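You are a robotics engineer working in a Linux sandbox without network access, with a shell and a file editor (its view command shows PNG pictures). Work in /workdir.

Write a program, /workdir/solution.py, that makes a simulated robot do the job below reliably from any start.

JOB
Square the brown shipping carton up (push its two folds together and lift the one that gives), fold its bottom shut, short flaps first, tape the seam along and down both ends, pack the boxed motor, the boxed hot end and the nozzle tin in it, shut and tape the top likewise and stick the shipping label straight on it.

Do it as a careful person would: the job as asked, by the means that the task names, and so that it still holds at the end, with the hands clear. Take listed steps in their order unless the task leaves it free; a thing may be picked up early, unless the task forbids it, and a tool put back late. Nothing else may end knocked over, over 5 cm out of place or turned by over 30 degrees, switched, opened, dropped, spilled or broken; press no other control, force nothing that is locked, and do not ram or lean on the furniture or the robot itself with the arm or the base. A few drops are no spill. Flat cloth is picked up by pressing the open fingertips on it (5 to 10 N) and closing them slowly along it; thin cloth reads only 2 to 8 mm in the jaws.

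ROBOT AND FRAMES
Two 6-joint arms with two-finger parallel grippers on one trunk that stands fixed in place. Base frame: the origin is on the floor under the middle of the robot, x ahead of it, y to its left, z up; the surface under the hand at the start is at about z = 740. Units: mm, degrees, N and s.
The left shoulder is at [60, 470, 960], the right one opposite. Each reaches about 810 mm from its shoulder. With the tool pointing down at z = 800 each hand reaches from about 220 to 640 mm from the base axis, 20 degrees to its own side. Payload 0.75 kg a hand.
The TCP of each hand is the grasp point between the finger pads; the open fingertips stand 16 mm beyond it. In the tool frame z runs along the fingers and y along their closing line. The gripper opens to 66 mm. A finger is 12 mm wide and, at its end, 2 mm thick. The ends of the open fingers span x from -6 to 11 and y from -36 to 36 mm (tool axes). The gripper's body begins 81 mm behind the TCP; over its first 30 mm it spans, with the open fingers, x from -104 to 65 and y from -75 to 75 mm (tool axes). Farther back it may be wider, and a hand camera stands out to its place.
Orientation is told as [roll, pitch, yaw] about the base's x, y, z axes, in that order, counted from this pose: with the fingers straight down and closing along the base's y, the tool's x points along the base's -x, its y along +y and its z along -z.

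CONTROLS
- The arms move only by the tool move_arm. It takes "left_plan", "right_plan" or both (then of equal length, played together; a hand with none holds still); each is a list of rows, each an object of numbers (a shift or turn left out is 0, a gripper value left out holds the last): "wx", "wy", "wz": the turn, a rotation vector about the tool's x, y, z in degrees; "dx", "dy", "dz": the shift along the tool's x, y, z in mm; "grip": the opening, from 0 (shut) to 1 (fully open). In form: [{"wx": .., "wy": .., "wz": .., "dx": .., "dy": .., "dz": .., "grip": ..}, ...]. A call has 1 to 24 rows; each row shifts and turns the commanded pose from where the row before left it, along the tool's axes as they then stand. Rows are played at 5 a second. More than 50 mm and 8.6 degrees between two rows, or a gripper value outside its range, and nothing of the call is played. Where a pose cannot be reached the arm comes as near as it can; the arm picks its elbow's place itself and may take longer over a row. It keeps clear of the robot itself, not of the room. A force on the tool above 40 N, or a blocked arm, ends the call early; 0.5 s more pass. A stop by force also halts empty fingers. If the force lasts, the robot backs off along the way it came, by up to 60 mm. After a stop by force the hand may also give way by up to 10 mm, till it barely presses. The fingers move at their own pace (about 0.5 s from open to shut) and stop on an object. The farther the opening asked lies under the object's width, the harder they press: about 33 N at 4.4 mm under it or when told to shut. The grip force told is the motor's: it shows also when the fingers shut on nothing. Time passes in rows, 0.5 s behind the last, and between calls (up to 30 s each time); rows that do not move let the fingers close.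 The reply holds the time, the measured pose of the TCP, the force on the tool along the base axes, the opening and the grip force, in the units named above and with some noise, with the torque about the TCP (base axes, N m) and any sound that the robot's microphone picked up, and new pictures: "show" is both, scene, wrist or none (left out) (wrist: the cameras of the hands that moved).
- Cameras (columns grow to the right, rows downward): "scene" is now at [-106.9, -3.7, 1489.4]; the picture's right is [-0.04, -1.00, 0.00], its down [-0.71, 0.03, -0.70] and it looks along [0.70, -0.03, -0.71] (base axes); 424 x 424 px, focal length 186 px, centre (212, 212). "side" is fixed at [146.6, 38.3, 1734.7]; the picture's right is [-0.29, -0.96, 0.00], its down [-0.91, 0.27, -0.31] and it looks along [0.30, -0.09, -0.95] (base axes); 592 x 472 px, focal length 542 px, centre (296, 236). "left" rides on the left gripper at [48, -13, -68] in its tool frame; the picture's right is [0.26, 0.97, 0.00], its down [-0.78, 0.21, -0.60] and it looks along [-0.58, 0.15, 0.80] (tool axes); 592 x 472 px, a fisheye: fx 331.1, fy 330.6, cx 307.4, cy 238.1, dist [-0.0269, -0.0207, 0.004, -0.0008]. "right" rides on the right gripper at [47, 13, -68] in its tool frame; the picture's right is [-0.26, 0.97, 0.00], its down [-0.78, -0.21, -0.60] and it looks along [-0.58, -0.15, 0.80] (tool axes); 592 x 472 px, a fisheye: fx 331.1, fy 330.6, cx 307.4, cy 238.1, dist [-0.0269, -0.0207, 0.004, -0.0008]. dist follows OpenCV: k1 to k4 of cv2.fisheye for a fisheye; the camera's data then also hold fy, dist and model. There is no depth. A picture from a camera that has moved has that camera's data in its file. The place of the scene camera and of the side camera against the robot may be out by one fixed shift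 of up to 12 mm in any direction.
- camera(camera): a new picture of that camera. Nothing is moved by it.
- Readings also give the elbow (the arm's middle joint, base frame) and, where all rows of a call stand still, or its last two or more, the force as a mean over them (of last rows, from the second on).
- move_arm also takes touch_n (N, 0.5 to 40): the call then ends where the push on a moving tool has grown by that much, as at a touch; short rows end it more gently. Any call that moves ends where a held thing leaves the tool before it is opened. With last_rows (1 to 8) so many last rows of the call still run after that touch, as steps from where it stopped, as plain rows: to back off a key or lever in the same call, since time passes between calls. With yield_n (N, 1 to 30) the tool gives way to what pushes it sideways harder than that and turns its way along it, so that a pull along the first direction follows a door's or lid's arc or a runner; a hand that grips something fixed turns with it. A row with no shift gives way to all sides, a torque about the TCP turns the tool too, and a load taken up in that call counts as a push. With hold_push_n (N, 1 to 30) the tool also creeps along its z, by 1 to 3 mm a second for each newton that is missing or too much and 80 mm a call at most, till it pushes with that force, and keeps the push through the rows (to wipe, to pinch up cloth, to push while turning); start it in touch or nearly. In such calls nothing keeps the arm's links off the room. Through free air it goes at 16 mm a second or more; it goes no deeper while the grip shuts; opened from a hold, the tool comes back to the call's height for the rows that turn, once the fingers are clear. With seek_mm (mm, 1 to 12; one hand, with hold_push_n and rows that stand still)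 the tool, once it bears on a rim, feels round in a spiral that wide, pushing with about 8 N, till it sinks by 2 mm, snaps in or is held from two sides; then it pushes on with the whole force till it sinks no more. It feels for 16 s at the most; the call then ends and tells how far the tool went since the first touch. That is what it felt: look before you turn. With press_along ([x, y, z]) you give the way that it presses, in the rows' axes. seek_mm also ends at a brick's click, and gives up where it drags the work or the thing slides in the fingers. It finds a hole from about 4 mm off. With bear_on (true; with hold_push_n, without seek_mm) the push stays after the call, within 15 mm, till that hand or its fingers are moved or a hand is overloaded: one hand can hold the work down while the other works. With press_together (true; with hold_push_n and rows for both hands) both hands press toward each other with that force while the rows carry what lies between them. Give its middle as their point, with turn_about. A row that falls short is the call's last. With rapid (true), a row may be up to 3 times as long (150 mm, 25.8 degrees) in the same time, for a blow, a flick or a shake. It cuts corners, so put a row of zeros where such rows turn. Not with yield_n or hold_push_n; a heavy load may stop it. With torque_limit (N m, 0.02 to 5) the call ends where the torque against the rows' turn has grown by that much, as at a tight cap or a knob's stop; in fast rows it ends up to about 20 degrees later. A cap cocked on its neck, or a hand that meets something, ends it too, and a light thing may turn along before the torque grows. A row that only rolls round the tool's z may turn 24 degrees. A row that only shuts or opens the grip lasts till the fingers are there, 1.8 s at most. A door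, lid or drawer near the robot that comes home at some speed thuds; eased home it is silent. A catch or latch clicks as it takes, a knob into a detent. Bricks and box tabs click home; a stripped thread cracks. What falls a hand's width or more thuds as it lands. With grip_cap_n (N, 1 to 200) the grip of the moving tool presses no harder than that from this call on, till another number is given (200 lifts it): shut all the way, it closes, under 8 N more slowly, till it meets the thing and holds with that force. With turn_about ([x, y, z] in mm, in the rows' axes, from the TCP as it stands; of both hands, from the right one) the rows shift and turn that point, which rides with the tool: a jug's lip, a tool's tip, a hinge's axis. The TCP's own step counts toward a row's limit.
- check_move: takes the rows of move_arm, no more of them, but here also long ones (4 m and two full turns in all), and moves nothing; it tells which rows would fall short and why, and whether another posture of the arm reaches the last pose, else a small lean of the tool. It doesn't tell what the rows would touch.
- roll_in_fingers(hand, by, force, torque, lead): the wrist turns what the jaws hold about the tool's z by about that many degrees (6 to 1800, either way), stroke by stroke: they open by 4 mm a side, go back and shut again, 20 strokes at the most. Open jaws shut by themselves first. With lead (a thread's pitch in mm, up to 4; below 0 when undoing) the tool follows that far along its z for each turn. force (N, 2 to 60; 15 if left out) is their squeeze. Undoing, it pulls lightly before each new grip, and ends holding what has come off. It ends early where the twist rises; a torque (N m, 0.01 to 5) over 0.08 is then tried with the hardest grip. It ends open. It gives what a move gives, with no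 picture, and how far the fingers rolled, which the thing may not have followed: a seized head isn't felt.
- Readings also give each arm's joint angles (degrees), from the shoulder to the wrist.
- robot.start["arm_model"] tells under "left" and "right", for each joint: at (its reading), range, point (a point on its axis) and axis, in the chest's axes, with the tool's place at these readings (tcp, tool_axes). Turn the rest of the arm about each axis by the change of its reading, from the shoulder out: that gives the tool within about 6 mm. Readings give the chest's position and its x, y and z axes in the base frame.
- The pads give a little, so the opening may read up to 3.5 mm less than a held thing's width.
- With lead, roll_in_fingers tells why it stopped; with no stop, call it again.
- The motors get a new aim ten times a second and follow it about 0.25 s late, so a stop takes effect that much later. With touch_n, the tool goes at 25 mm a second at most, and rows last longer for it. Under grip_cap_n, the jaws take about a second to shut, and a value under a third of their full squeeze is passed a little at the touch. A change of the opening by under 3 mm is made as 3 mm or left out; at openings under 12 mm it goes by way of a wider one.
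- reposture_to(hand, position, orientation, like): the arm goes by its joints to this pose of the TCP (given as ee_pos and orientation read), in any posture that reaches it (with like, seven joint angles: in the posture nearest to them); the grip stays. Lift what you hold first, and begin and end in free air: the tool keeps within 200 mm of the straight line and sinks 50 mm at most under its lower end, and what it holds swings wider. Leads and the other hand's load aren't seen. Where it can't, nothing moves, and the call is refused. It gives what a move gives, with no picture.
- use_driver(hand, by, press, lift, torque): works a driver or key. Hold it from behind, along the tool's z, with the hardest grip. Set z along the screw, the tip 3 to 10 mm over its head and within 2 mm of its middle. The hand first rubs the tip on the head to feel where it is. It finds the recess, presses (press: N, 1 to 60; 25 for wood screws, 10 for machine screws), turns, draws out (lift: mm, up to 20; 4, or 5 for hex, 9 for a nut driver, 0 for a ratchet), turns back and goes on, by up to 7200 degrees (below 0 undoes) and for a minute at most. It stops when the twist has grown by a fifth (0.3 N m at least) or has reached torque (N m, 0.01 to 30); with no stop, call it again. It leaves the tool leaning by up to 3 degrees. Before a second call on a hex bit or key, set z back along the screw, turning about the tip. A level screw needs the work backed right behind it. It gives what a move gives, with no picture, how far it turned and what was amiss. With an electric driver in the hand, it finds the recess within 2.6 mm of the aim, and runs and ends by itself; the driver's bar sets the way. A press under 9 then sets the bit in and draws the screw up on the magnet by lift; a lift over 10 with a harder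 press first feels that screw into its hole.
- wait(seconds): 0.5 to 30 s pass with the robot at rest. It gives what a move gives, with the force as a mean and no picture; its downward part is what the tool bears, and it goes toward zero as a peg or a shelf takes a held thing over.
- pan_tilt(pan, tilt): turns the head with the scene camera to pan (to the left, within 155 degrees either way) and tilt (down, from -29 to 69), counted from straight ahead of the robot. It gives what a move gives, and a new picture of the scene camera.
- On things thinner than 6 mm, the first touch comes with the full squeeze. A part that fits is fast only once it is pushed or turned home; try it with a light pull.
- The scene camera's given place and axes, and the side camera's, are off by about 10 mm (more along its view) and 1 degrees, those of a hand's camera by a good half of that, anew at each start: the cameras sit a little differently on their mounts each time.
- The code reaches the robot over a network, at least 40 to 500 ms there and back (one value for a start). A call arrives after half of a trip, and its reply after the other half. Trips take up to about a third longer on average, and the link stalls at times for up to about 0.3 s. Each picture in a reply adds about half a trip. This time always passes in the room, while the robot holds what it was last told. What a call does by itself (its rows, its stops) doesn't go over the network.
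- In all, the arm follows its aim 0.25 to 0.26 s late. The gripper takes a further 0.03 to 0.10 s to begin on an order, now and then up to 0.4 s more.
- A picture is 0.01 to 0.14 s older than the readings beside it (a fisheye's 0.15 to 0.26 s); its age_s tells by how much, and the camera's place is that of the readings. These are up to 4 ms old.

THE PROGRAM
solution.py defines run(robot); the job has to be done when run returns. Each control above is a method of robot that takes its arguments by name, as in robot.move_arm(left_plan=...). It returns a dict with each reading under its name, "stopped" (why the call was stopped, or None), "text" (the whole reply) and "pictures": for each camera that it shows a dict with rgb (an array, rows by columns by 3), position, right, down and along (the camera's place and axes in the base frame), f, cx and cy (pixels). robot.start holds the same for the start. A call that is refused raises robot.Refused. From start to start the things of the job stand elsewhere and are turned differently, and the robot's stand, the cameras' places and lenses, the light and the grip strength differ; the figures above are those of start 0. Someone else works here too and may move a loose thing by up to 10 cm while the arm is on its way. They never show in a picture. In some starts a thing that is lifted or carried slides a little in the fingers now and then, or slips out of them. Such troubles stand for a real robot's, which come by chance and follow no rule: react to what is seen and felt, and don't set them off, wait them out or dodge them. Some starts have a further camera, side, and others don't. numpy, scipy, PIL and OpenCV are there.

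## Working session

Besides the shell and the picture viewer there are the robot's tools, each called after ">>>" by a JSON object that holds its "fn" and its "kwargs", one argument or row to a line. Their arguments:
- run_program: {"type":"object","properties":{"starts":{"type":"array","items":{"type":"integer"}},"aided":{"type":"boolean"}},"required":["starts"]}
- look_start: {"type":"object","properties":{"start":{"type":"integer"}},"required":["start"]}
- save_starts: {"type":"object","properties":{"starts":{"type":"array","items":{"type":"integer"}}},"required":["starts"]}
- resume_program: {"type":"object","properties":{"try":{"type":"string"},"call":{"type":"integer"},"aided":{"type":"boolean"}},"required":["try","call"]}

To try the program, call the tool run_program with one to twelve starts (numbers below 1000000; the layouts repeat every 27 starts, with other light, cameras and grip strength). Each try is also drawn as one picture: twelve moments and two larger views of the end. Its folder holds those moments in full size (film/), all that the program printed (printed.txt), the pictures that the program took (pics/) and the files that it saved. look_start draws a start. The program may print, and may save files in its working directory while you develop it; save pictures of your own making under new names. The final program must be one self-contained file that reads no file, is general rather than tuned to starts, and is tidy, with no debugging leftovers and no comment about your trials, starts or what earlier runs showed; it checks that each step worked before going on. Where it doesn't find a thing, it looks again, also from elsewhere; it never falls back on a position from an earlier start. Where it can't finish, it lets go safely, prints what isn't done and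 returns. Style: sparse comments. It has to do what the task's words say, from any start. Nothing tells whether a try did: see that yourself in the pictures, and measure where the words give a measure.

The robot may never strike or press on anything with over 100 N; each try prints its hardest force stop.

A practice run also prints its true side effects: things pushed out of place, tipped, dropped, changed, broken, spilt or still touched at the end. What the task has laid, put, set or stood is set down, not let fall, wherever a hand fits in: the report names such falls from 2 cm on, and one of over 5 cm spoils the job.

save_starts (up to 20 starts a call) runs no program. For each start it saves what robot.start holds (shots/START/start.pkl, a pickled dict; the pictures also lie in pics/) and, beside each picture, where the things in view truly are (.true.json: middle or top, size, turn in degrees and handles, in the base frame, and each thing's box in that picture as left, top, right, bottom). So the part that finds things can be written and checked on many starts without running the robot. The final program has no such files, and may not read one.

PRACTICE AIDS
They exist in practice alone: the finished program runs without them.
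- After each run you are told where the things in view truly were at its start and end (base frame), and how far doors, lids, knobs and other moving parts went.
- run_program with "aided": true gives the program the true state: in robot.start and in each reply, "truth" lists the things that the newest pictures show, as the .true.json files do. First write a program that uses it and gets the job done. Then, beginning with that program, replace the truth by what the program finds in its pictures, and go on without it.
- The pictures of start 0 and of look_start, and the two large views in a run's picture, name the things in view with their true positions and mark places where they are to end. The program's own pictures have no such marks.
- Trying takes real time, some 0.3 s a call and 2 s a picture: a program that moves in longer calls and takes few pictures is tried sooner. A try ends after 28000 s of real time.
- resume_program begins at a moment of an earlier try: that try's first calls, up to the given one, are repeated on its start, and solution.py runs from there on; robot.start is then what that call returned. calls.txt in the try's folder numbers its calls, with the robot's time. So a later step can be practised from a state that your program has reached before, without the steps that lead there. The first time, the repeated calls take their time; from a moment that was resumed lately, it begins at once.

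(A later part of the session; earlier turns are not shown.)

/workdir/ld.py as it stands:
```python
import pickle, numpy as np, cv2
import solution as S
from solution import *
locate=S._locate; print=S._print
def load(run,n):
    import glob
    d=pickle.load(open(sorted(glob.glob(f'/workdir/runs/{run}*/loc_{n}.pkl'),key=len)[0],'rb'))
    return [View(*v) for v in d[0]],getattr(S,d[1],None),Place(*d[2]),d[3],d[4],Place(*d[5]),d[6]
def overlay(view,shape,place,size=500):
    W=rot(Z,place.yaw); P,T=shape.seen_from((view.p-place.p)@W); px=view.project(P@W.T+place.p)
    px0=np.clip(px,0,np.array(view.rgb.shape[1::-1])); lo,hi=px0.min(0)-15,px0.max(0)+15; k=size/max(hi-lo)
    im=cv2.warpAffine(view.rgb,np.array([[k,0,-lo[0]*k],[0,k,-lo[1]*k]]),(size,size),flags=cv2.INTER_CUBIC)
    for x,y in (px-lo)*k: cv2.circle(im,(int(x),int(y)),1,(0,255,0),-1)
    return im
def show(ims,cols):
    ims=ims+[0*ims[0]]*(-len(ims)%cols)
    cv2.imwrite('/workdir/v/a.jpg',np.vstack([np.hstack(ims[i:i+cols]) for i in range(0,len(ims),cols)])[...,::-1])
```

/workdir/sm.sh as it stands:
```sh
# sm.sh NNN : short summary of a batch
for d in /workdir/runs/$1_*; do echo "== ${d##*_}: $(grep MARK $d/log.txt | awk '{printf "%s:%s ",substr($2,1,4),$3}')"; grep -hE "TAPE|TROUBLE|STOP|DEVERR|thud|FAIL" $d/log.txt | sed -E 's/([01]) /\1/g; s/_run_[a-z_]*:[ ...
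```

```bash
cd /workdir && sh sm.sh 112 6 2>&1 | head -150
```

```text
== start2000: surv:15 slid:38 open:75 squa:89 fold:156 tape:246 lay_:276 turn:294 pack:418 fold:480 tape:561 end:633 
TAPE True
STOP 344 stopped in row 4 (left hand): the held thing left the tool; the commanded pose is now the measu
TROUBLE 344 an arm was stopped in row 4 (left hand): the held thing left the tool ['pack_goods:1306', '<lambda>:1306', 'pack:1289']
TAPE True
== start2001: surv:15 slid:38 open:79 squa:94 fold:191 tape:285 lay_:315 turn:330 pack:428 fold:501 tape:583 end:655 
TAPE True
TAPE True
== start2002: surv:15 slid:38 open:76 squa:88 fold:147 tape:235 lay_:266 turn:283 pack:379 fold:441 tape:519 end:594 
TAPE True
TAPE True
== start2003: surv:15 slid:37 open:73 squa:87 fold:151 tape:238 lay_:268 turn:286 pack:389 fold:457 tape:548 end:626 
TAPE True
TAPE True
== start2004: surv:15 slid:38 open:76 squa:90 fold:157 tape:250 lay_:282 turn:300 pack:396 fold:466 tape:557 end:632 
TAPE True
TAPE True
== start2005: surv:15 slid:36 open:73 squa:84 fold:142 tape:229 lay_:259 turn:276 pack:396 fold:460 tape:536 end:617 
TAPE True
STOP 356 stopped in row 4 (left hand): the held thing left the tool; the commanded pose is now the measu
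TROUBLE 356 an arm was stopped in row 4 (left hand): the held thing left the tool ['pack_goods:1306', '<lambda>:1306', 'pack:1290']
TAPE True
== start2006: surv:15 slid:38 open:77 squa:90 fold:160 tape:252 lay_:283 turn:300 pack:398 fold:468 tape:550 end:621 
TAPE True
TAPE True
== start2007: surv:15 slid:35 open:72 squa:84 fold:155 tape:234 lay_:266 turn:283 pack:380 fold:448 tape:538 end:612 
TAPE True
TAPE True
== start2008: surv:15 slid:37 open:71 squa:82 fold:139 tape:216 lay_:246 turn:261 pack:354 fold:416 tape:505 end:575 
TAPE True
TAPE True
== start2009: surv:15 slid:36 open:74 squa:87 fold:145 tape:234 lay_:265 turn:280 pack:398 fold:463 tape:543 end:614 
TAPE True
TROUBLE 327 a thing was no longer where it had been seen ['<lambda>:1306', 'pack:1288', 'seize:850']
TAPE True
== start2010: surv:15 slid:37 slid:47 open:86 squa:98 fold:158 tape:249 lay_:281 turn:295 pack:391 fold:452 tape:532 end:604 
TAPE True
TAPE True
== start2011: surv:15 slid:37 open:76 squa:89 fold:155 tape:245 lay_:277 turn:291 pack:387 fold:452 tape:530 end:606 
TAPE True
TAPE True
```

```bash
cd /workdir && wc final.py solution.py && ls runs | tail -15 && cat build.sh
```

```text
  1393   8729  67721 final.py
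  1578   9465  77435 solution.py
  2971  18194 145156 total
111_start178
111_start180
111_start181
112_start2000
112_start2001
112_start2002
112_start2003
112_start2004
112_start2005
112_start2006
112_start2007
112_start2008
112_start2009
112_start2010
112_start2011
cd /workdir
cat src/kin.py src/cam.py src/calib.py src/rig.py src/see.py src/job.py src/main.py > final.py
(cat final.py; echo "main_run=run; RESUME=${1:-None}"; cat src/devrig.py src/exp.py) > solution.py; python3 -m py_compile solution.py
```

```bash
cd /workdir && sed -n 1,560p final.py
```

```text
"""Squares up, folds, tapes, packs and labels the shipping carton. Lengths are in mm, angles in degrees."""
import itertools
import re
from contextlib import suppress
from typing import NamedTuple

import cv2
import numpy as np
from scipy.spatial.distance import cdist
from scipy.spatial.transform import Rotation as Rot

X, Y, Z = np.eye(3)
R0 = np.diag([-1.0, 1.0, -1.0])
HANDS = ('left', 'right')
SIDE = {'left': 1.0, 'right': -1.0}


def A(*v):
    return np.array(v, float)


def norm(v):
    return float(np.linalg.norm(v))


def unit(v):
    return np.asarray(v, float) / norm(v)


def units(v):
    return v / np.linalg.norm(v, axis=-1, keepdims=True)


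def sin(a):
    return np.sin(np.radians(a))


def cos(a):
    return np.cos(np.radians(a))


def atan2(y, x):
    return np.degrees(np.arctan2(y, x))


def wrap(a, period=360.0):
    return (a + period / 2) % period - period / 2


def rot(axis, deg):
    return Rot.from_rotvec(unit(axis) * np.radians(deg)).as_matrix()


def rotvec(R):
    return np.degrees(Rot.from_matrix(R).as_rotvec())


def turned(w):
    return Rot.from_rotvec(np.radians(w)).as_matrix()


def frame(z, x):
    z = unit(z)
    x = unit(x - z * (x @ z))
    return np.column_stack([x, np.cross(z, x), z])


def heading(deg):
    return A(cos(deg), sin(deg), 0)


def aim(azimuth, tilt, roll=0.0):
    """Tool axes: fingers leaning by tilt from straight down toward azimuth, camera underneath at roll 0."""
    return rot(Z, azimuth) @ rot(Y, -tilt) @ R0 @ rot(Z, roll)


class Pose(NamedTuple):
    p: np.ndarray
    R: np.ndarray

    def __add__(self, shift):
        return Pose(self.p + shift, self.R)

    def __sub__(self, shift):
        return Pose(self.p - shift, self.R)

    def about(self, centre, W):
        return Pose(centre + W @ (self.p - centre), W @ self.R)


def tip(p, R):
    """The tool pose that puts the fingertips at p."""
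    return Pose(p - R @ A(2, 0, 16), R)


def joints_for(hand, p, R):
    """The six joint angles for a tool pose, or None out of reach."""
    s = SIDE[hand]
    w = p - 199.7 * R[:, 2] - A(60, 470 * s, 960)
    d = norm(w)
    if not 60 < d < 605:
        return None
    az = atan2(w[1], w[0])
    q2 = atan2(norm(w[:2]), w[2]) - np.degrees(np.arccos((305.85 ** 2 + d * d - 9e4) / (611.7 * d))) - 11.23
    q3 = 191.23 - np.degrees(np.arccos((305.85 ** 2 + 9e4 - d * d) / (600 * 305.85)))
    M = (rot(Z, az) @ rot(Y, q2 + q3)).T @ R
    q4, q5, q6 = atan2(M[1, 2], M[0, 2]), np.degrees(np.arccos(np.clip(M[2, 2], -1, 1))), atan2(M[2, 1], -M[2, 0])
    return A(-s * az, q2, q3, -s * q4, q5, -s * q6)


def chain(hand, q):
    """Points and axes of the six joints, then the tool's place and axes."""
    s = SIDE[hand]
    R = rot(Z, -s * q[0])
    shoulder, across = A(60, 470 * s, 960), R[:, 1]
    R = R @ rot(Y, q[1])
    elbow = shoulder + R @ A(59.55, 0, 300)
    R = R @ rot(Y, q[2])
    fore = R[:, 2]
    wrist = elbow + 300 * fore
    R = R @ rot(Z, -s * q[3])
    pitch = R[:, 1]
    R = R @ rot(Y, q[4]) @ rot(Z, -s * q[5])
    points = np.array([shoulder, shoulder, elbow, wrist, wrist, wrist])
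    axes = np.array([-s * Z, across, across, -s * fore, pitch, -s * R[:, 2]])
    return points, axes, wrist + 199.7 * R[:, 2], R


class View:
    """A picture with its lens and its place."""

    def __init__(self, pic, position=None, axes=None, mask=None):
        self.pic = pic
        self.rgb = np.asarray(pic['rgb'])
        self.p = np.array(pic['position'], float) if position is None else position
        self.R = frame(pic['along'], np.array(pic['right'], float)) if axes is None else axes
        self.f = A(pic['f'], pic.get('fy', pic['f']))
        self.c = A(pic['cx'], pic['cy']) - 0.5
        self.dist = pic.get('dist')
        self.mask = np.full(self.rgb.shape[:2], 255, np.uint8) if mask is None else mask

    def bend(self, t):
        k, s = self.dist, t * t
        return t * (1 + s * (k[0] + s * (k[1] + s * (k[2] + s * k[3]))))

    def lens(self, q):
        if self.dist is None:
            return q[..., :2] / np.maximum(q[..., 2:], 1e-3) * self.f + self.c
        r = np.hypot(q[..., 0], q[..., 1]) + 1e-9
        return q[..., :2] * (self.bend(np.minimum(np.arctan2(r, q[..., 2]), 1.5)) / r)[..., None] * self.f + self.c

    def project(self, P):
        return self.lens((np.asarray(P, float) - self.p) @ self.R)

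    def sample(self, P, image=None):
        px = self.project(P).astype(np.float32)
        return cv2.remap(self.rgb if image is None else image, px[..., 0], px[..., 1], cv2.INTER_LINEAR)


# ---------------------------------------------------------------- self-calibration

SHEETS = ((A(200, -650, 765), X, Y, 600, 1400), (A(690, -280, 700), unit(A(92, 0, 133)), Y, 420, 560))


def joint_reading(reply, hand):
    return np.delete(A(*reply[hand + '_joint angles']), 2)


def corrected(view, hand, q, zero, mount):
    """Place and axes of a hand camera, given the joints' zero errors and the mount's error."""
    read, true = (Pose(*chain(hand, angles)[2:]) for angles in (q, q + zero))
    return true.p + true.R @ (read.R.T @ (view.p - read.p) + mount[:3]), true.R @ turned(mount[3:]) @ read.R.T @ view.R


def open_view(images):
    """Where a hand camera sees past its own fingers."""
    bright = np.percentile([cv2.GaussianBlur(i.max(2), (0, 0), 0.7) for i in images], 80, axis=0)
    return (bright > 0.5 * np.percentile(bright, 70)).astype(np.uint8) * 255


def past_fingers(image):
    """The same from a single picture, for fingers that are not fully open."""
    bright = cv2.GaussianBlur(image.max(2), (0, 0), 1.5)
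    return cv2.morphologyEx((bright > 0.4 * np.percentile(bright, 75)).astype(np.uint8) * 255, cv2.MORPH_CLOSE, np.ones((9, 9)))


def features(view, mask):
    """Keypoints of a picture laid flat on the bench and on a slope behind it."""
    sift = cv2.SIFT_create(contrastThreshold=0.012, edgeThreshold=8, enable_precise_upscale=True)
    grey, found = cv2.cvtColor(view.rgb, cv2.COLOR_RGB2GRAY), []
    for origin, a, b, rows, cols in SHEETS:
        P = origin + np.arange(rows)[:, None, None] * a + np.arange(cols)[:, None] * b
        flat, rays = view.sample(P, grey), units(P - view.p)
        seen = (view.sample(P, mask) > 250) & (rays @ view.R[:, 2] > 0.3) & (np.abs(rays @ np.cross(a, b)) > 0.35)
        room = cv2.distanceTransform(seen.astype(np.uint8), cv2.DIST_L2, 3)
        keys = {k.pt: k for k in sift.detect(flat) if 2.5 < k.size < 20 and room[int(k.pt[1]), int(k.pt[0])] > 1.5 * k.size + 5}
        keys = sorted(keys.values(), key=lambda k: -k.response)[:400]
        if len(keys) < 5:
            found.append(None)
            continue
        for k in keys:
            k.angle = 0
        keys, words = sift.compute(flat, keys)
        places = origin + np.array([k.pt for k in keys]) @ np.array([b, a])
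        found.append((places, units(places - view.p) @ view.R, np.sqrt(words / (words.sum(1, keepdims=True) + 1e-9))))
    return found


def matches(found):
    """Rows of: two pictures' numbers and the rays on which they see the same point."""
    rows = []
    for a, b in itertools.combinations(range(len(found)), 2):
        for F, G in zip(found[a], found[b]):
            if F is None or G is None:
                continue
            like = F[2] @ G[2].T * (cdist(F[0], G[0]) < 140)
            j, top = like.argmax(1), np.sort(like, 1)
            ok = (like.argmax(0)[j] == np.arange(len(j))) & (1 - top[:, -1] < 0.55 * (1 - top[:, -2])) & (top[:, -1] > 0.9)
            if ok.sum() >= 5:
                rows.append(np.column_stack([np.tile([a, b], (ok.sum(), 1)), F[1][ok], G[1][j[ok]]])[:60])
    return np.vstack(rows) if rows else np.zeros((0, 8))


def finger_tips(view, mask, p, R):
    """The camera's rays to the corners of the two open fingertips."""
    tips = []
    for side in (-1, 1):
        ys, xs = np.meshgrid(np.arange(27, 38, 0.1) * side, np.arange(-10, 20, 0.1))
        P = p + np.stack([xs, ys, 0 * xs + 16], -1) @ R.T
        lead = np.where(view.sample(P, mask) < 128, xs - 0.7 * side * ys, -99)
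        tips.append(P[lead >= lead.max() - 0.4].mean(0))
    return units(np.array(tips) - view.p) @ view.R


def calibrate(shots, scene, masks):
    """Joint zeros, camera mounts and the scene camera's error that make all pictures agree."""
    found = [features(view, masks[hand]) for hand, _, view in shots]
    rows = matches(found + [features(scene, scene.mask)])
    a, b = rows[:, :2].T.astype(int)
    last = {hand: (q, view) for hand, q, view in shots}

    def split(x):
        return dict(zip(HANDS, x[:24].reshape(2, 2, 6)))

    def misses(x):
        arms = split(x)
        poses = [corrected(view, hand, q, *arms[hand]) for hand, q, view in shots]
        p, R = map(np.array, zip(*poses, (scene.p + x[24:27], turned(x[27:]) @ scene.R)))
        da, db = np.einsum('nij,nj->ni', R[a], rows[:, 2:5]), np.einsum('nij,nj->ni', R[b], rows[:, 5:])
        na, nb = np.cross(da, p[b] - p[a]), np.cross(db, p[b] - p[a])
        out = [331 * (na * db).sum(1) / np.sqrt((na * na + nb * nb).sum(1) + 400)]
        for hand, (q, view) in last.items():
            eye, axes = corrected(view, hand, q, *arms[hand])
            tcp, tool = chain(hand, q + arms[hand][0])[2:]
            eye, d = (eye - tcp) @ tool, tips[hand] @ axes.T @ tool
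            out.append((eye + d * (16 - eye[2]) / d[:, 2:])[:, :2].ravel() - A(6.8, -33.5, 6.8, 33.5))
        return np.concatenate(out)

    spread = A(*[2, 1, 1, 3, 3, 3, 6, 6, 6, 1.5, 1.5, 1.5] * 2, 15, 15, 15, 1.5, 1.5, 1.5)
    x = np.zeros(30)
    for scale in (30, 30, 15, 15, 8, 8, 4, 4, 2, 2, 1, 1, 1, 0.7, 0.7, 0.7):
        tips = {hand: finger_tips(View(view.pic, *corrected(view, hand, q, *split(x)[hand])), masks[hand],
                                  *chain(hand, q + split(x)[hand][0])[2:]) for hand, (q, view) in last.items()}
        r = misses(x)
        weight = 1 / (3 * scale * (1 + (r / scale) ** 2))
        weight[-8:] = 3 if scale < 3 else 0
        J = np.column_stack([(misses(x + 1e-3 * e) - r) * 1e3 * weight for e in np.eye(30)])
        x = x - np.linalg.solve(J.T @ J + np.diag(spread ** -2), J.T @ (r * weight) + x / spread ** 2)
    return split(x), x[24:], int((np.abs(r) < 1).sum())


# ---------------------------------------------------------------- moving and looking

HOME = A(15, -25, 115, 0, 80, 10)
SURVEY = ((15, -25, 115, 0, 80, 10), (0, 35, 80, 70, 110, -30), (0, 15, 135, 100, 95, -65), (25, -20, 135, 80, 35, -120),
          (45, 20, 60, -30, 90, -105), (70, 5, 130, -105, 55, -135), (60, -10, 125, -105, 35, -10), (65, 10, 125, -80, 50, 100),
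          (35, 25, 45, 25, 100, 35), (-5, 20, 90, 45, 50, 140), (-5, 5, 125, 100, 35, 70))
STIFF = A(48, 265, 227, 85, 60, 7.2)
LOW, HIGH = A(-170, -100, 15, -168, -100, -169), A(170, 69, 175, 168, 124, 169)


class Trouble(Exception):
    """A step that did not work."""


def solve(hand, pose):
    q = joints_for(hand, *pose)
    return q if q is not None and (LOW < q).all() and (q < HIGH).all() else None


def lag(hand, q, way):
    """How far the joints trail their command under gravity and friction."""
    points, axes, p, R = chain(hand, q)
    lever = (axes * np.cross(p - 90 * R[:, 2] - points, -Z)).sum(1) / 1000
    return way * (A(0.15, 0.3, 0.5, 0.32, 0.25, 0.3) + A(0, 0.6, 0, 0, 0, 0) * lever) - A(0, 1.7, 0.5, 5, 6, 0) * lever


class Rig:
    def __init__(self, robot):
        self.robot, self.reply = robot, robot.start
        self.zero, self.mount, self.way, self.trim = ({h: np.zeros(6) for h in HANDS} for _ in range(4))
        self.scene_error, self.masks, self.shift = np.zeros(6), {}, np.zeros(3)
        self.sent = {h: self.reading(h) for h in HANDS}
        self.goal = {h: self.joints(h) for h in HANDS}
        self.shut = dict.fromkeys(HANDS, False)

    def reading(self, hand):
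        R = Rot.from_euler('xyz', self.reply[hand + '_orientation'], degrees=True).as_matrix() @ R0
        return Pose(A(*self.reply[hand + '_ee_pos']), R)

    def joints(self, hand):
        return joint_reading(self.reply, hand) + self.zero[hand]

    def at(self, hand, q):
        return Pose(*chain(hand, q)[2:]) + self.shift

    def pose(self, hand):
        return self.at(hand, self.joints(hand))

    def aimed(self, hand):
        return self.at(hand, self.goal[hand])

    def force(self, hand):
        return A(*self.reply[hand + '_contact_force'])

    def width(self, hand):
        return self.reply[hand + '_gripper_width']

    def play(self, paths, grip=None, show=None, **options):
        """Sends the hands' joint paths as rows."""
        rows, steps = {h: [] for h in paths}, []
        for step, qs in enumerate(zip(*paths.values())):
            ends = {}
            for h, q in zip(paths, qs):
                self.way[h] = np.clip(self.way[h] + (q - self.goal[h]) / 0.15, -1, 1)
                self.goal[h], self.shut[h] = q, self.shut[h] if grip is None else grip == 0
                p, R = chain(h, q - self.zero[h] + self.trim[h] + lag(h, q, self.way[h]))[2:]
                ends[h] = p - self.sent[h].p, rotvec(self.sent[h].R.T @ R)
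            n = int(max(max(norm(d) / 49, norm(w) / 8.5) for d, w in ends.values())) + 1
            steps += [step] * n
            for h, (d, w) in ends.items():
                for _ in range(n):
                    p, R = self.sent[h]
                    row = dict(zip(('dx', 'dy', 'dz', 'wx', 'wy', 'wz'), map(float, np.append(d @ R, w) / n)))
                    rows[h].append(row if grip is None else dict(row, grip=float(grip)))
                    self.sent[h] = Pose(p + d / n, R @ turned(w / n))
        for i in range(0, len(steps), 24):
            pictures = dict(show=show) if show and i + 24 >= len(steps) else {}
            self.reply = self.robot.move_arm(**{h + '_plan': r[i:i + 24] for h, r in rows.items()}, **pictures, **options)
            if self.reply['stopped']:
                for h in paths:
                    self.sent[h], self.goal[h] = self.reading(h), self.joints(h)
                parted = re.search(r'row (\d+) \((left|right) hand\): the held thing', self.reply['stopped'])
                if not parted or self.shut[parted[2]]:
                    raise Trouble('an arm was ' + self.reply['stopped'].split(';')[0])
                step = steps[min(i + int(parted[1]), len(steps) - 1)]  # open fingers only lost touch with something
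                return self.play({h: path[step:] for h, path in paths.items()}, grip=grip, show=show, **options)

    def go(self, speed=35, swing=False, rest=0, **options):
        """Moves the hands named left and right through a pose or a list of poses, on straight lines or by their joints."""
        routes = {h: options.pop(h) for h in HANDS if h in options}
        routes = {h: [r] if isinstance(r, Pose) else r for h, r in routes.items()}
        paths = {h: [self.goal[h]] for h in routes}
        for poses in zip(*routes.values()):
            legs = {h: self.leg(h, paths[h][-1], pose, swing) for h, pose in zip(routes, poses)}
            n = 1
            for h, leg in legs.items():
                marks = [chain(h, leg(t))[2:] for t in np.linspace(0, 1, 5)]
                for (p0, Ra), (p1, Rb) in zip(marks, marks[1:]):
                    n = max(n, int(4 * max(norm(p1 - p0), 5.5 * norm(rotvec(Ra.T @ Rb))) / speed) + 1)
            for h, leg in legs.items():
                paths[h] += [leg(i / n) for i in range(1, n + 1)]
        if swing:
            self.trim.update({h: np.zeros(6) for h in routes})
        return self.play({h: path[1:] + path[-1:] * rest for h, path in paths.items()}, **options)

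    def leg(self, hand, q0, pose, swing):
        def reach(target):
            q = solve(hand, target - self.shift)
            if q is None:
                raise Trouble(f'the {hand} hand cannot reach {target.p.round()}')
            return q

        if swing:
            q1 = reach(pose)
            return lambda t: q0 + (q1 - q0) * t
        p, R = self.at(hand, q0)
        w = rotvec(R.T @ pose.R)
        return lambda t: reach(Pose(p + (pose.p - p) * t, R @ turned(w * t))) if t else q0

    def pressing(self, hand, pose, force, point=None):
        """The pose to command so that the soft arm, held at pose, pushes with force."""
        q = self.leg(hand, self.goal[hand], pose, True)(1)
        points, axes = chain(hand, q)[:2]
        torque = (axes * np.cross((pose.p if point is None else point) - points, force)).sum(1) / 1000
        return self.at(hand, q + np.degrees(torque / STIFF))

    def move(self, hand, *poses, **options):
        return self.go(**{hand: list(poses)}, **options)

    def settle(self, *hands, within=1.5):
        """Trims the command until the free hands are where they were sent."""
        for _ in range(3):
            off = [h for h in hands if norm(self.pose(h).p - self.aimed(h).p) > within]
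            if not off:
                break
            for h in off:
                miss = self.goal[h] - self.joints(h)
                miss[np.abs(miss) < 0.12] = 0
                self.trim[h] = np.clip(self.trim[h] + miss * (miss * self.way[h] >= 0), -2, 2)
                self.way[h] = np.where(miss == 0, self.way[h], np.sign(miss))
            self.play({h: [self.goal[h]] for h in off})

    def touch_down(self, hand, step=3, most=27):
        """Lowers the hand step by step until it bears on something."""
        free = np.inf
        for _ in range(most // step):
            self.move(hand, self.aimed(hand) - step * Z)
            free = min(self.force(hand)[2], free + 1)
            if self.force(hand)[2] > min(free + 6, 20):
                return
        raise Trouble('the bench was not felt')

    def grip(self, hand, opening, **options):
        return self.play({hand: [self.goal[hand]] * 3}, grip=opening, **options)

    def park(self, *hands, **options):
        return self.go(**{h: self.at(h, HOME) for h in hands}, swing=True, **options)

    def withdraw(self, hand):
        """Loosens the fingers, backs out and raises the arm."""
        with suppress(Trouble):
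            self.play({hand: [self.joints(hand)] * 3})
            self.grip(hand, 0.5 if self.width(hand) > 60 else min(1, (self.width(hand) + 12) / 66), grip_cap_n=200)
            self.move(hand, self.aimed(hand) - 55 * self.aimed(hand).R[:, 2] + 8 * Z, speed=12)
        with suppress(Trouble):
            self.move(hand, self.at(hand, self.goal[hand] - A(0, 22, 0, 0, 0, 0)), swing=True, speed=20)

    def look(self, camera):
        view = View(self.robot.camera(camera=camera)['pictures'][camera])
        if camera not in HANDS:
            return View(view.pic, view.p + self.scene_error[:3] + self.shift, turned(self.scene_error[3:]) @ view.R)
        p, R = corrected(view, camera, joint_reading(self.reply, camera), self.zero[camera], self.mount[camera])
        return View(view.pic, p + self.shift, R, self.masks[camera] if self.width(camera) > 62 else past_fingers(view.rgb))

    def take_command(self, *hands, within=4.0):
        """Restates a free hand's commanded pose, which the robot alters wherever it keeps an arm clear of itself."""
        for h in hands:
            if norm(self.pose(h).p - self.aimed(h).p) >= within:
                angles = Rot.from_matrix(self.sent[h].R @ R0).as_euler('xyz', degrees=True)
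                with suppress(self.robot.Refused):
                    self.reply = self.robot.reposture_to(hand=h, position=self.sent[h].p.tolist(), orientation=angles.tolist(),
                                                         like=self.reply[h + '_joint angles'])

    def survey(self):
        """Looks at the bench from many postures and learns from that where the hands and cameras truly are."""
        shots = []
        self.take_command(*HANDS, within=0)
        for aside in (0, -6):
            for q in SURVEY + A(aside, 0, 0, 0, 0, 0):
                self.go(**{h: self.at(h, q) for h in HANDS}, swing=True, speed=42, rest=2, grip=1, show='wrist')
                shots += [(h, joint_reading(self.reply, h), View(self.reply['pictures'][h])) for h in HANDS]
            self.masks = {h: open_view([view.rgb for hand, _, view in shots if hand == h]) for h in HANDS}
            arms, scene_error, agreeing = calibrate(shots, self.look('scene'), self.masks)
            if agreeing >= 500:
                break
        else:
            raise Trouble('the cameras could not be calibrated')
        self.scene_error = scene_error
        for h, (zero, mount) in arms.items():
            self.zero[h], self.mount[h], self.goal[h] = zero, mount, self.goal[h] + zero


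# ---------------------------------------------------------------- finding things

BENCH, BENCH_EDGE, BOARD, CARD = 740.0, 240.0, 14.0, 3.5
HANDLE, ROLL, ROLLER = A(48, 0, 43), A(130.5, 26.5, 67), A(234, -33.5, 43)


class Place(NamedTuple):
    """Where a thing stands: a point, its turn, the angles of its hinges and how well it matched the pictures."""
    p: np.ndarray
    yaw: float
    angles: tuple = ()
    match: float = 0.0

    @property
    def along(self):
        return heading(self.yaw)

    @property
    def across(self):
        return heading(self.yaw + 90)

    def at(self, s, t, z=0.0):
        return self.p + s * self.along + t * self.across + z * Z

    def near(self, other, mm, degrees):
        return norm((self.p - other.p)[:2]) < mm and abs(wrap(self.yaw - other.yaw)) < degrees


def bearing(hand, target):
    return atan2(target[1] - 470 * SIDE[hand], target[0] - 60)


def vantage(hand, target, far, tilt):
    """A pose from which the hand's camera sees the target past the fingers."""
    azimuth = bearing(hand, target)
    R = aim(azimuth, tilt)
    return Pose(target - far * aim(azimuth, tilt + 21)[:, 2] - R @ A(47, -13 * SIDE[hand], -68), R)


class Edges:
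    """A picture's edges, sorted by direction."""

    def __init__(self, view):
        self.view, self.maps = view, {}
        light = np.log(view.rgb.astype(np.float32) + 15)
        grey = light.mean(2, keepdims=True)
        image = cv2.GaussianBlur(grey, (0, 0), 0.9)[..., None] + 2 * cv2.GaussianBlur(light - grey, (0, 0), 1.5)
        gx, gy = (cv2.Sobel(image, cv2.CV_32F, *order) / 8 for order in ((1, 0), (0, 1)))
        xx, xy, yy = (gx * gx).mean(2), (gx * gy).mean(2), (gy * gy).mean(2)
        angle, power = 0.5 * np.arctan2(2 * xy, xx - yy), np.hypot(2 * xy, xx - yy)
        rows, cols = np.indices(power.shape, dtype=np.float32)
        self.clear = cv2.erode(view.mask, np.ones((7, 7)), borderValue=0) > 0
        strength = self.clear * power / (power + 2 * np.median(power[self.clear]) + 3e-5)
        for k in (-1, 1):
            strength *= power >= cv2.remap(power, cols + k * np.cos(angle), rows + k * np.sin(angle), cv2.INTER_LINEAR)
        self.sorted = [strength * np.exp(-(wrap(np.degrees(angle) + 90 - 15 * k, 180) / 18) ** 2) for k in range(12)]

    def support(self, P, T, slack):
        """How well edges through the points P along T agree with the picture; 0 where it can't tell."""
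        px = self.view.project(P)
        d = self.view.project(P + T) - px
        blur = int(slack * self.view.f[0] / norm(P.reshape(-1, 3).mean(0) - self.view.p))
        if blur not in self.maps:
            disc = cv2.getStructuringElement(cv2.MORPH_ELLIPSE, (2 * (blur // 2) + 1,) * 2)
            sigma = 0.9 + 0.5 * blur
            maps = [cv2.GaussianBlur(cv2.dilate(m, disc), (0, 0), sigma) * max(1, 2.5 * sigma / len(disc)) for m in self.sorted]
            self.maps[blur] = (np.minimum(maps, 1) - 0.2) * self.clear
        maps = self.maps[blur]
        k = np.rint(atan2(d[..., 1], d[..., 0]) / 15).astype(int) % 12
        (u, c), (v, r) = (np.modf(np.clip(px[..., i], 0, maps.shape[2 - i] - 2)) for i in (0, 1))
        c, r = c.astype(int), r.astype(int)
        return ((maps[k, r, c] * (1 - u) + maps[k, r, c + 1] * u) * (1 - v)
                + (maps[k, r + 1, c] * (1 - u) + maps[k, r + 1, c + 1] * u) * v)


class Shape:
    """Points on the edges of blocks (a corner and three sides each) and of level rings (middle and radius)."""

    def __init__(self, blocks=(), rings=(), spacing=6):
        self.blocks, P, T = np.array(blocks).reshape(-1, 4, 3), [], []
        for corner, *sides in self.blocks:
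            for k, side in enumerate(sides):
                n = int(norm(side) / spacing + 0.3)
                starts = corner + np.array([0 * side, sides[k - 1], sides[k - 2], sides[k - 1] + sides[k - 2]])
                P.append((starts + (np.arange(n)[:, None, None] + 0.5) / max(n, 1) * side).reshape(-1, 3))
                T.append(np.tile(unit(side), (4 * n, 1)))
        for middle, radius in rings:
```

```bash
cd /workdir && ls runs/112_start2002 | head -30; cat lg.py; cat src/devrig.py | head -120
```

```text
calls.txt
film
film.png
loc_103.pkl
loc_130.pkl
loc_139.pkl
loc_147.pkl
loc_156.pkl
loc_159.pkl
loc_163.pkl
loc_166.pkl
loc_174.pkl
loc_184.pkl
loc_188.pkl
loc_20.pkl
loc_228.pkl
loc_23.pkl
loc_235.pkl
loc_244.pkl
loc_254.pkl
loc_266.pkl
loc_27.pkl
loc_283.pkl
loc_290.pkl
loc_294.pkl
loc_300.pkl
loc_303.pkl
loc_317.pkl
loc_321.pkl
loc_325.pkl
from ld import *
import sys
L=pickle.load(open(f'runs/{sys.argv[1]}_start{sys.argv[2]}/log.pkl','rb'))
for l in L:
    if any(a in l[0] for a in sys.argv[3:]): print(l[0][:9],l[1][0],fmt(chain(l[1],l[5])[2]),'e',fmt(chain(l[1],l[5])[2]-chain(l[1],l[2])[2]),fmt(l[5]-l[2],1),fmt(l[2]),'F',fmt(l[7]))


import pickle, os, time
np.set_printoptions(precision=2,suppress=True,linewidth=150)
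_print=print
def print(*a,**k):
    if 'dry' in os.getcwd() or (a and str(a[0])[:4] in('FAIL','cpu','Not ','The ')): _print(*[str(x)[:130] for x in a],**k)
    with open('log.txt','a') as f: _print(*a,**k,file=f)
class Counter:
    def __init__(s, robot): s.r=robot; s.n=0; s.start=robot.start; s.Refused=robot.Refused; s.truth=robot.start.get('truth',[]); s.T={}
    def __getattr__(s, k):
        f=getattr(s.r,k)
        def g(**kw):
            r=f(**kw); s.n+=1
            if 'truth' in r: s.truth=r['truth']
            if r.get('stopped'): print('STOP',s.n,r['stopped'][:95])
            if k=='reposture_to' and s.n>2: print('  resync',s.n,kw['hand'])
            for l in r.get('text','').split('\n'):
                if k!='camera' and l.strip() and not l.startswith(('clock','left_','right_','left joints','right joints','chest','head','stopped','stops so far')) and 'png' not in l: print('  TEXT',s.n,l[:170])
            return r
        return g
def freeze(v):
    if isinstance(v,dict): return {k:freeze(x) for k,x in v.items()}
    if isinstance(v,list): return [freeze(x) for x in v]
    if isinstance(v,(Pose,Place,Good)): return ('@',type(v).__name__,tuple(v))
    return ('@',v.__name__,None) if callable(v) else v
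def thaw(v):
    if isinstance(v,dict): return {k:thaw(x) for k,x in v.items()}
    if isinstance(v,list): return [thaw(x) for x in v]
    if isinstance(v,tuple) and len(v)==3 and isinstance(v[0],str) and v[0]=='@': return globals()[v[1]](*v[2]) if v[2] else globals()[v[1]]
    return v
def dev(robot, cls=None):
    c=Counter(robot); b=(cls or Rig).__new__(cls or Rig)
    if RESUME:
        import glob
        for run,n in (RESUME if isinstance(RESUME,list) else [RESUME]):
            d=f'/workdir/runs/{run}/'; t=[float(l.split()[1]) for l in open(d+'calls.txt') if l.split()[0]==str(n)][0]
            if abs(t-robot.start['clock'])<0.35: break
        print('RESUME',run,n,t,robot.start['clock'])
        b.__init__(c); m=max(k for k in [int(f.split('_')[-1][:-4]) for f in glob.glob(d+'mark_*')] if k<=n)
        b.__dict__.update(thaw(pickle.load(open(d+f'mark_{m}.pkl','rb'))))
        if m!=n and os.path.exists(d+'states.pkl'): b.__dict__.update(thaw(pickle.loads(pickle.load(open(d+'states.pkl','rb'))[n])[1])); b.reply=robot.start
        b.robot=c; c.n=n; c.run=run
        return b
    b.__init__(c); b.take_command(*HANDS,within=0)
    f='/workdir/cal/%d_%d.pkl'%tuple(np.round(robot.start['pictures']['scene']['f']*A(10,0)+A(0,robot.start['head pan, tilt'][1]*10)))
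    if os.path.exists(f):
        b.zero,b.mount,b.scene_error,b.masks=pickle.load(open(f,'rb'))
        for h in HANDS: b.goal[h]=b.goal[h]+b.zero[h]
    else:
        b.survey(); pickle.dump((b.zero,b.mount,b.scene_error,b.masks),open('cal_'+os.path.basename(f),'wb'))
    b.park(*HANDS)
    return b
def mark(b,name):
    print('MARK',name,b.robot.n)
    d={k:v for k,v in b.__dict__.items() if k not in('robot','views')}; d['reply']={k:v for k,v in b.reply.items() if k!='pictures'}
    pickle.dump(freeze(d),open(f'mark_{b.robot.n}.pkl','wb'))
def truth(b):
    return {t['name'].replace('brown shipping carton', 'c').replace(' flap', ''): t for t in b.robot.truth}
def fmt(v,d=0): return '['+' '.join(f'{x:.{d}f}' for x in v)+']'
def rep(b,*hands):
    for h in hands or HANDS:
        p,R=b.pose(h); a=b.aimed(h)
        print(f"#{b.robot.n} {h[0]} at{fmt(p)} e{fmt(p-a.p)}{fmt(rotvec(R@a.R.T))} F{fmt(b.reply[h+'_contact_force'])} q{fmt(b.joints(h))} w{b.width(h)}")
def carton(b):
    T = truth(b)
    known=[T[n]['now'] if n!='c back wall' else 180-T[n]['now'] for n in ('c left wall','c right wall','c back wall') if n in T]
    a=known[0] if known else 88
    P,Q,U,V=[],[],[],[]
    l,h,w=np.eye(3); s=l*cos(a)+w*sin(a); m=l*sin(a)-w*cos(a)
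    for n,p,ax,e in (('front',-75*s-1.75*w,l,50.5),('back',75*s+1.75*w,-l,50.5),('left',-110*l-1.75*m,-s,47),('right',110*l+1.75*m,s,47)):
        t=T.get('c' if n=='front' else f'c {n} wall')
        if t: P.append(p); Q.append(t['centre'])
        if t and n in('left','back'): U.append(-h); V.append(t['axis'])
        for end,k in (('top',1),('bottom',-1)):
            t=T.get(f'c {n} {end}')
            if t: P.append(p+k*e*h); Q.append(t['pivot']); U.append(k*ax); V.append(t['axis'])
    if 'c inside' in T: P.append(-75*s+74.5*w-44.5*h); Q.append(T['c inside']['top'])
    P,Q=np.array(P),np.array(Q)
    R=Rot.align_vectors(np.vstack([Q-Q.mean(0),100*np.array(V)]),np.vstack([P-P.mean(0),100*np.array(U)]))[0].as_matrix()
    return Q.mean(0)-R@P.mean(0),R[:,0],R[:,2],R[:,1],a
def st(b,tag='',*names):
    T = truth(b)
    o = ' '.join(f"{''.join(w[0] for w in n.split()[1:])}={t['now']:.0f}" for n, t in sorted(T.items()) if 'now' in t and abs(t['now'])>1.5 and 'wall' not in n)
    try:
        c,l,w,h,a=carton(b); o+=f" a={a:.0f} c{fmt(c)} l{atan2(l[1],l[0]):.0f}/{l[2]*57:.0f} hz{h[2]:.2f}"
    except Exception: o+=' ?'
    for n in names:
        if n in T: o += f" | {n[-6:]} {fmt(T[n].get('centre', T[n].get('top')))} y{T[n].get('yaw')} t{T[n].get('tilt')}"
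    print(' T',tag,o)
_locate=locate; DEV=[]
def locate(views,model,guess,*a,**k):
    t=time.process_time(); f=_locate(views,model,guess,*a,**k); b=DEV[0]
    pickle.dump(([(v.pic,v.p,v.R,v.mask) for v in views],model.__name__,tuple(guess),a,k,tuple(f),b.robot.truth),open(f'loc_{b.robot.n}.pkl','wb'))
    print(f'#{b.robot.n} SEE {model.__name__[:7]} {fmt(f.p)} {f.yaw:.0f} {fmt(f.angles)} m{f.match:.2f}',end='')
    if guess.angles and b.robot.truth: st(b)
    else: print()
    return f
def trace(b,*hands):
    go=type(b).go
    def g(s,**k):
        r=go(s,**k); hs=[h for h in hands if h in k]
        if hs: rep(s,*hs)
        if 'gun' in hands and 'right' in k: gunstate(s)
        st(s,s.robot.n); return r
    type(b).go=g
LOG=[]; STATES={}; _play=Rig.play
def play(s,paths,**k):
    import traceback
    who=[f.name for f in traceback.extract_stack() if f.name not in('go','both','move','play','g')][-1]
    _play(s,paths,**k)
    STATES[s.robot.n]=pickle.dumps((who,freeze({k:v for k,v in s.__dict__.items() if k not in('robot','views','masks','reply') and not (callable(v) and k!='model')}))) if hasattr(s.robot,'n') else 0
    for h,p in paths.items(): LOG.append((who,h,s.goal[h],s.way[h],s.trim[h],s.joints(h),sum(np.array_equal(q,p[-1]) for q in p),s.force(h)))
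Rig.play=play
def run(robot):
    b=dev(robot,globals().get('Job')); DEV.append(b)
    try: exp(b)
    except Exception as e:
        import traceback; print('FAIL',repr(e),[f'{f.name}:{f.lineno}' for f in traceback.extract_tb(e.__traceback__)][1:])
    finally: mark(b,'end'); pickle.dump(LOG,open('log.pkl','wb')); pickle.dump(STATES,open('states.pkl','wb')); print('cpu',round(time.process_time()))
```

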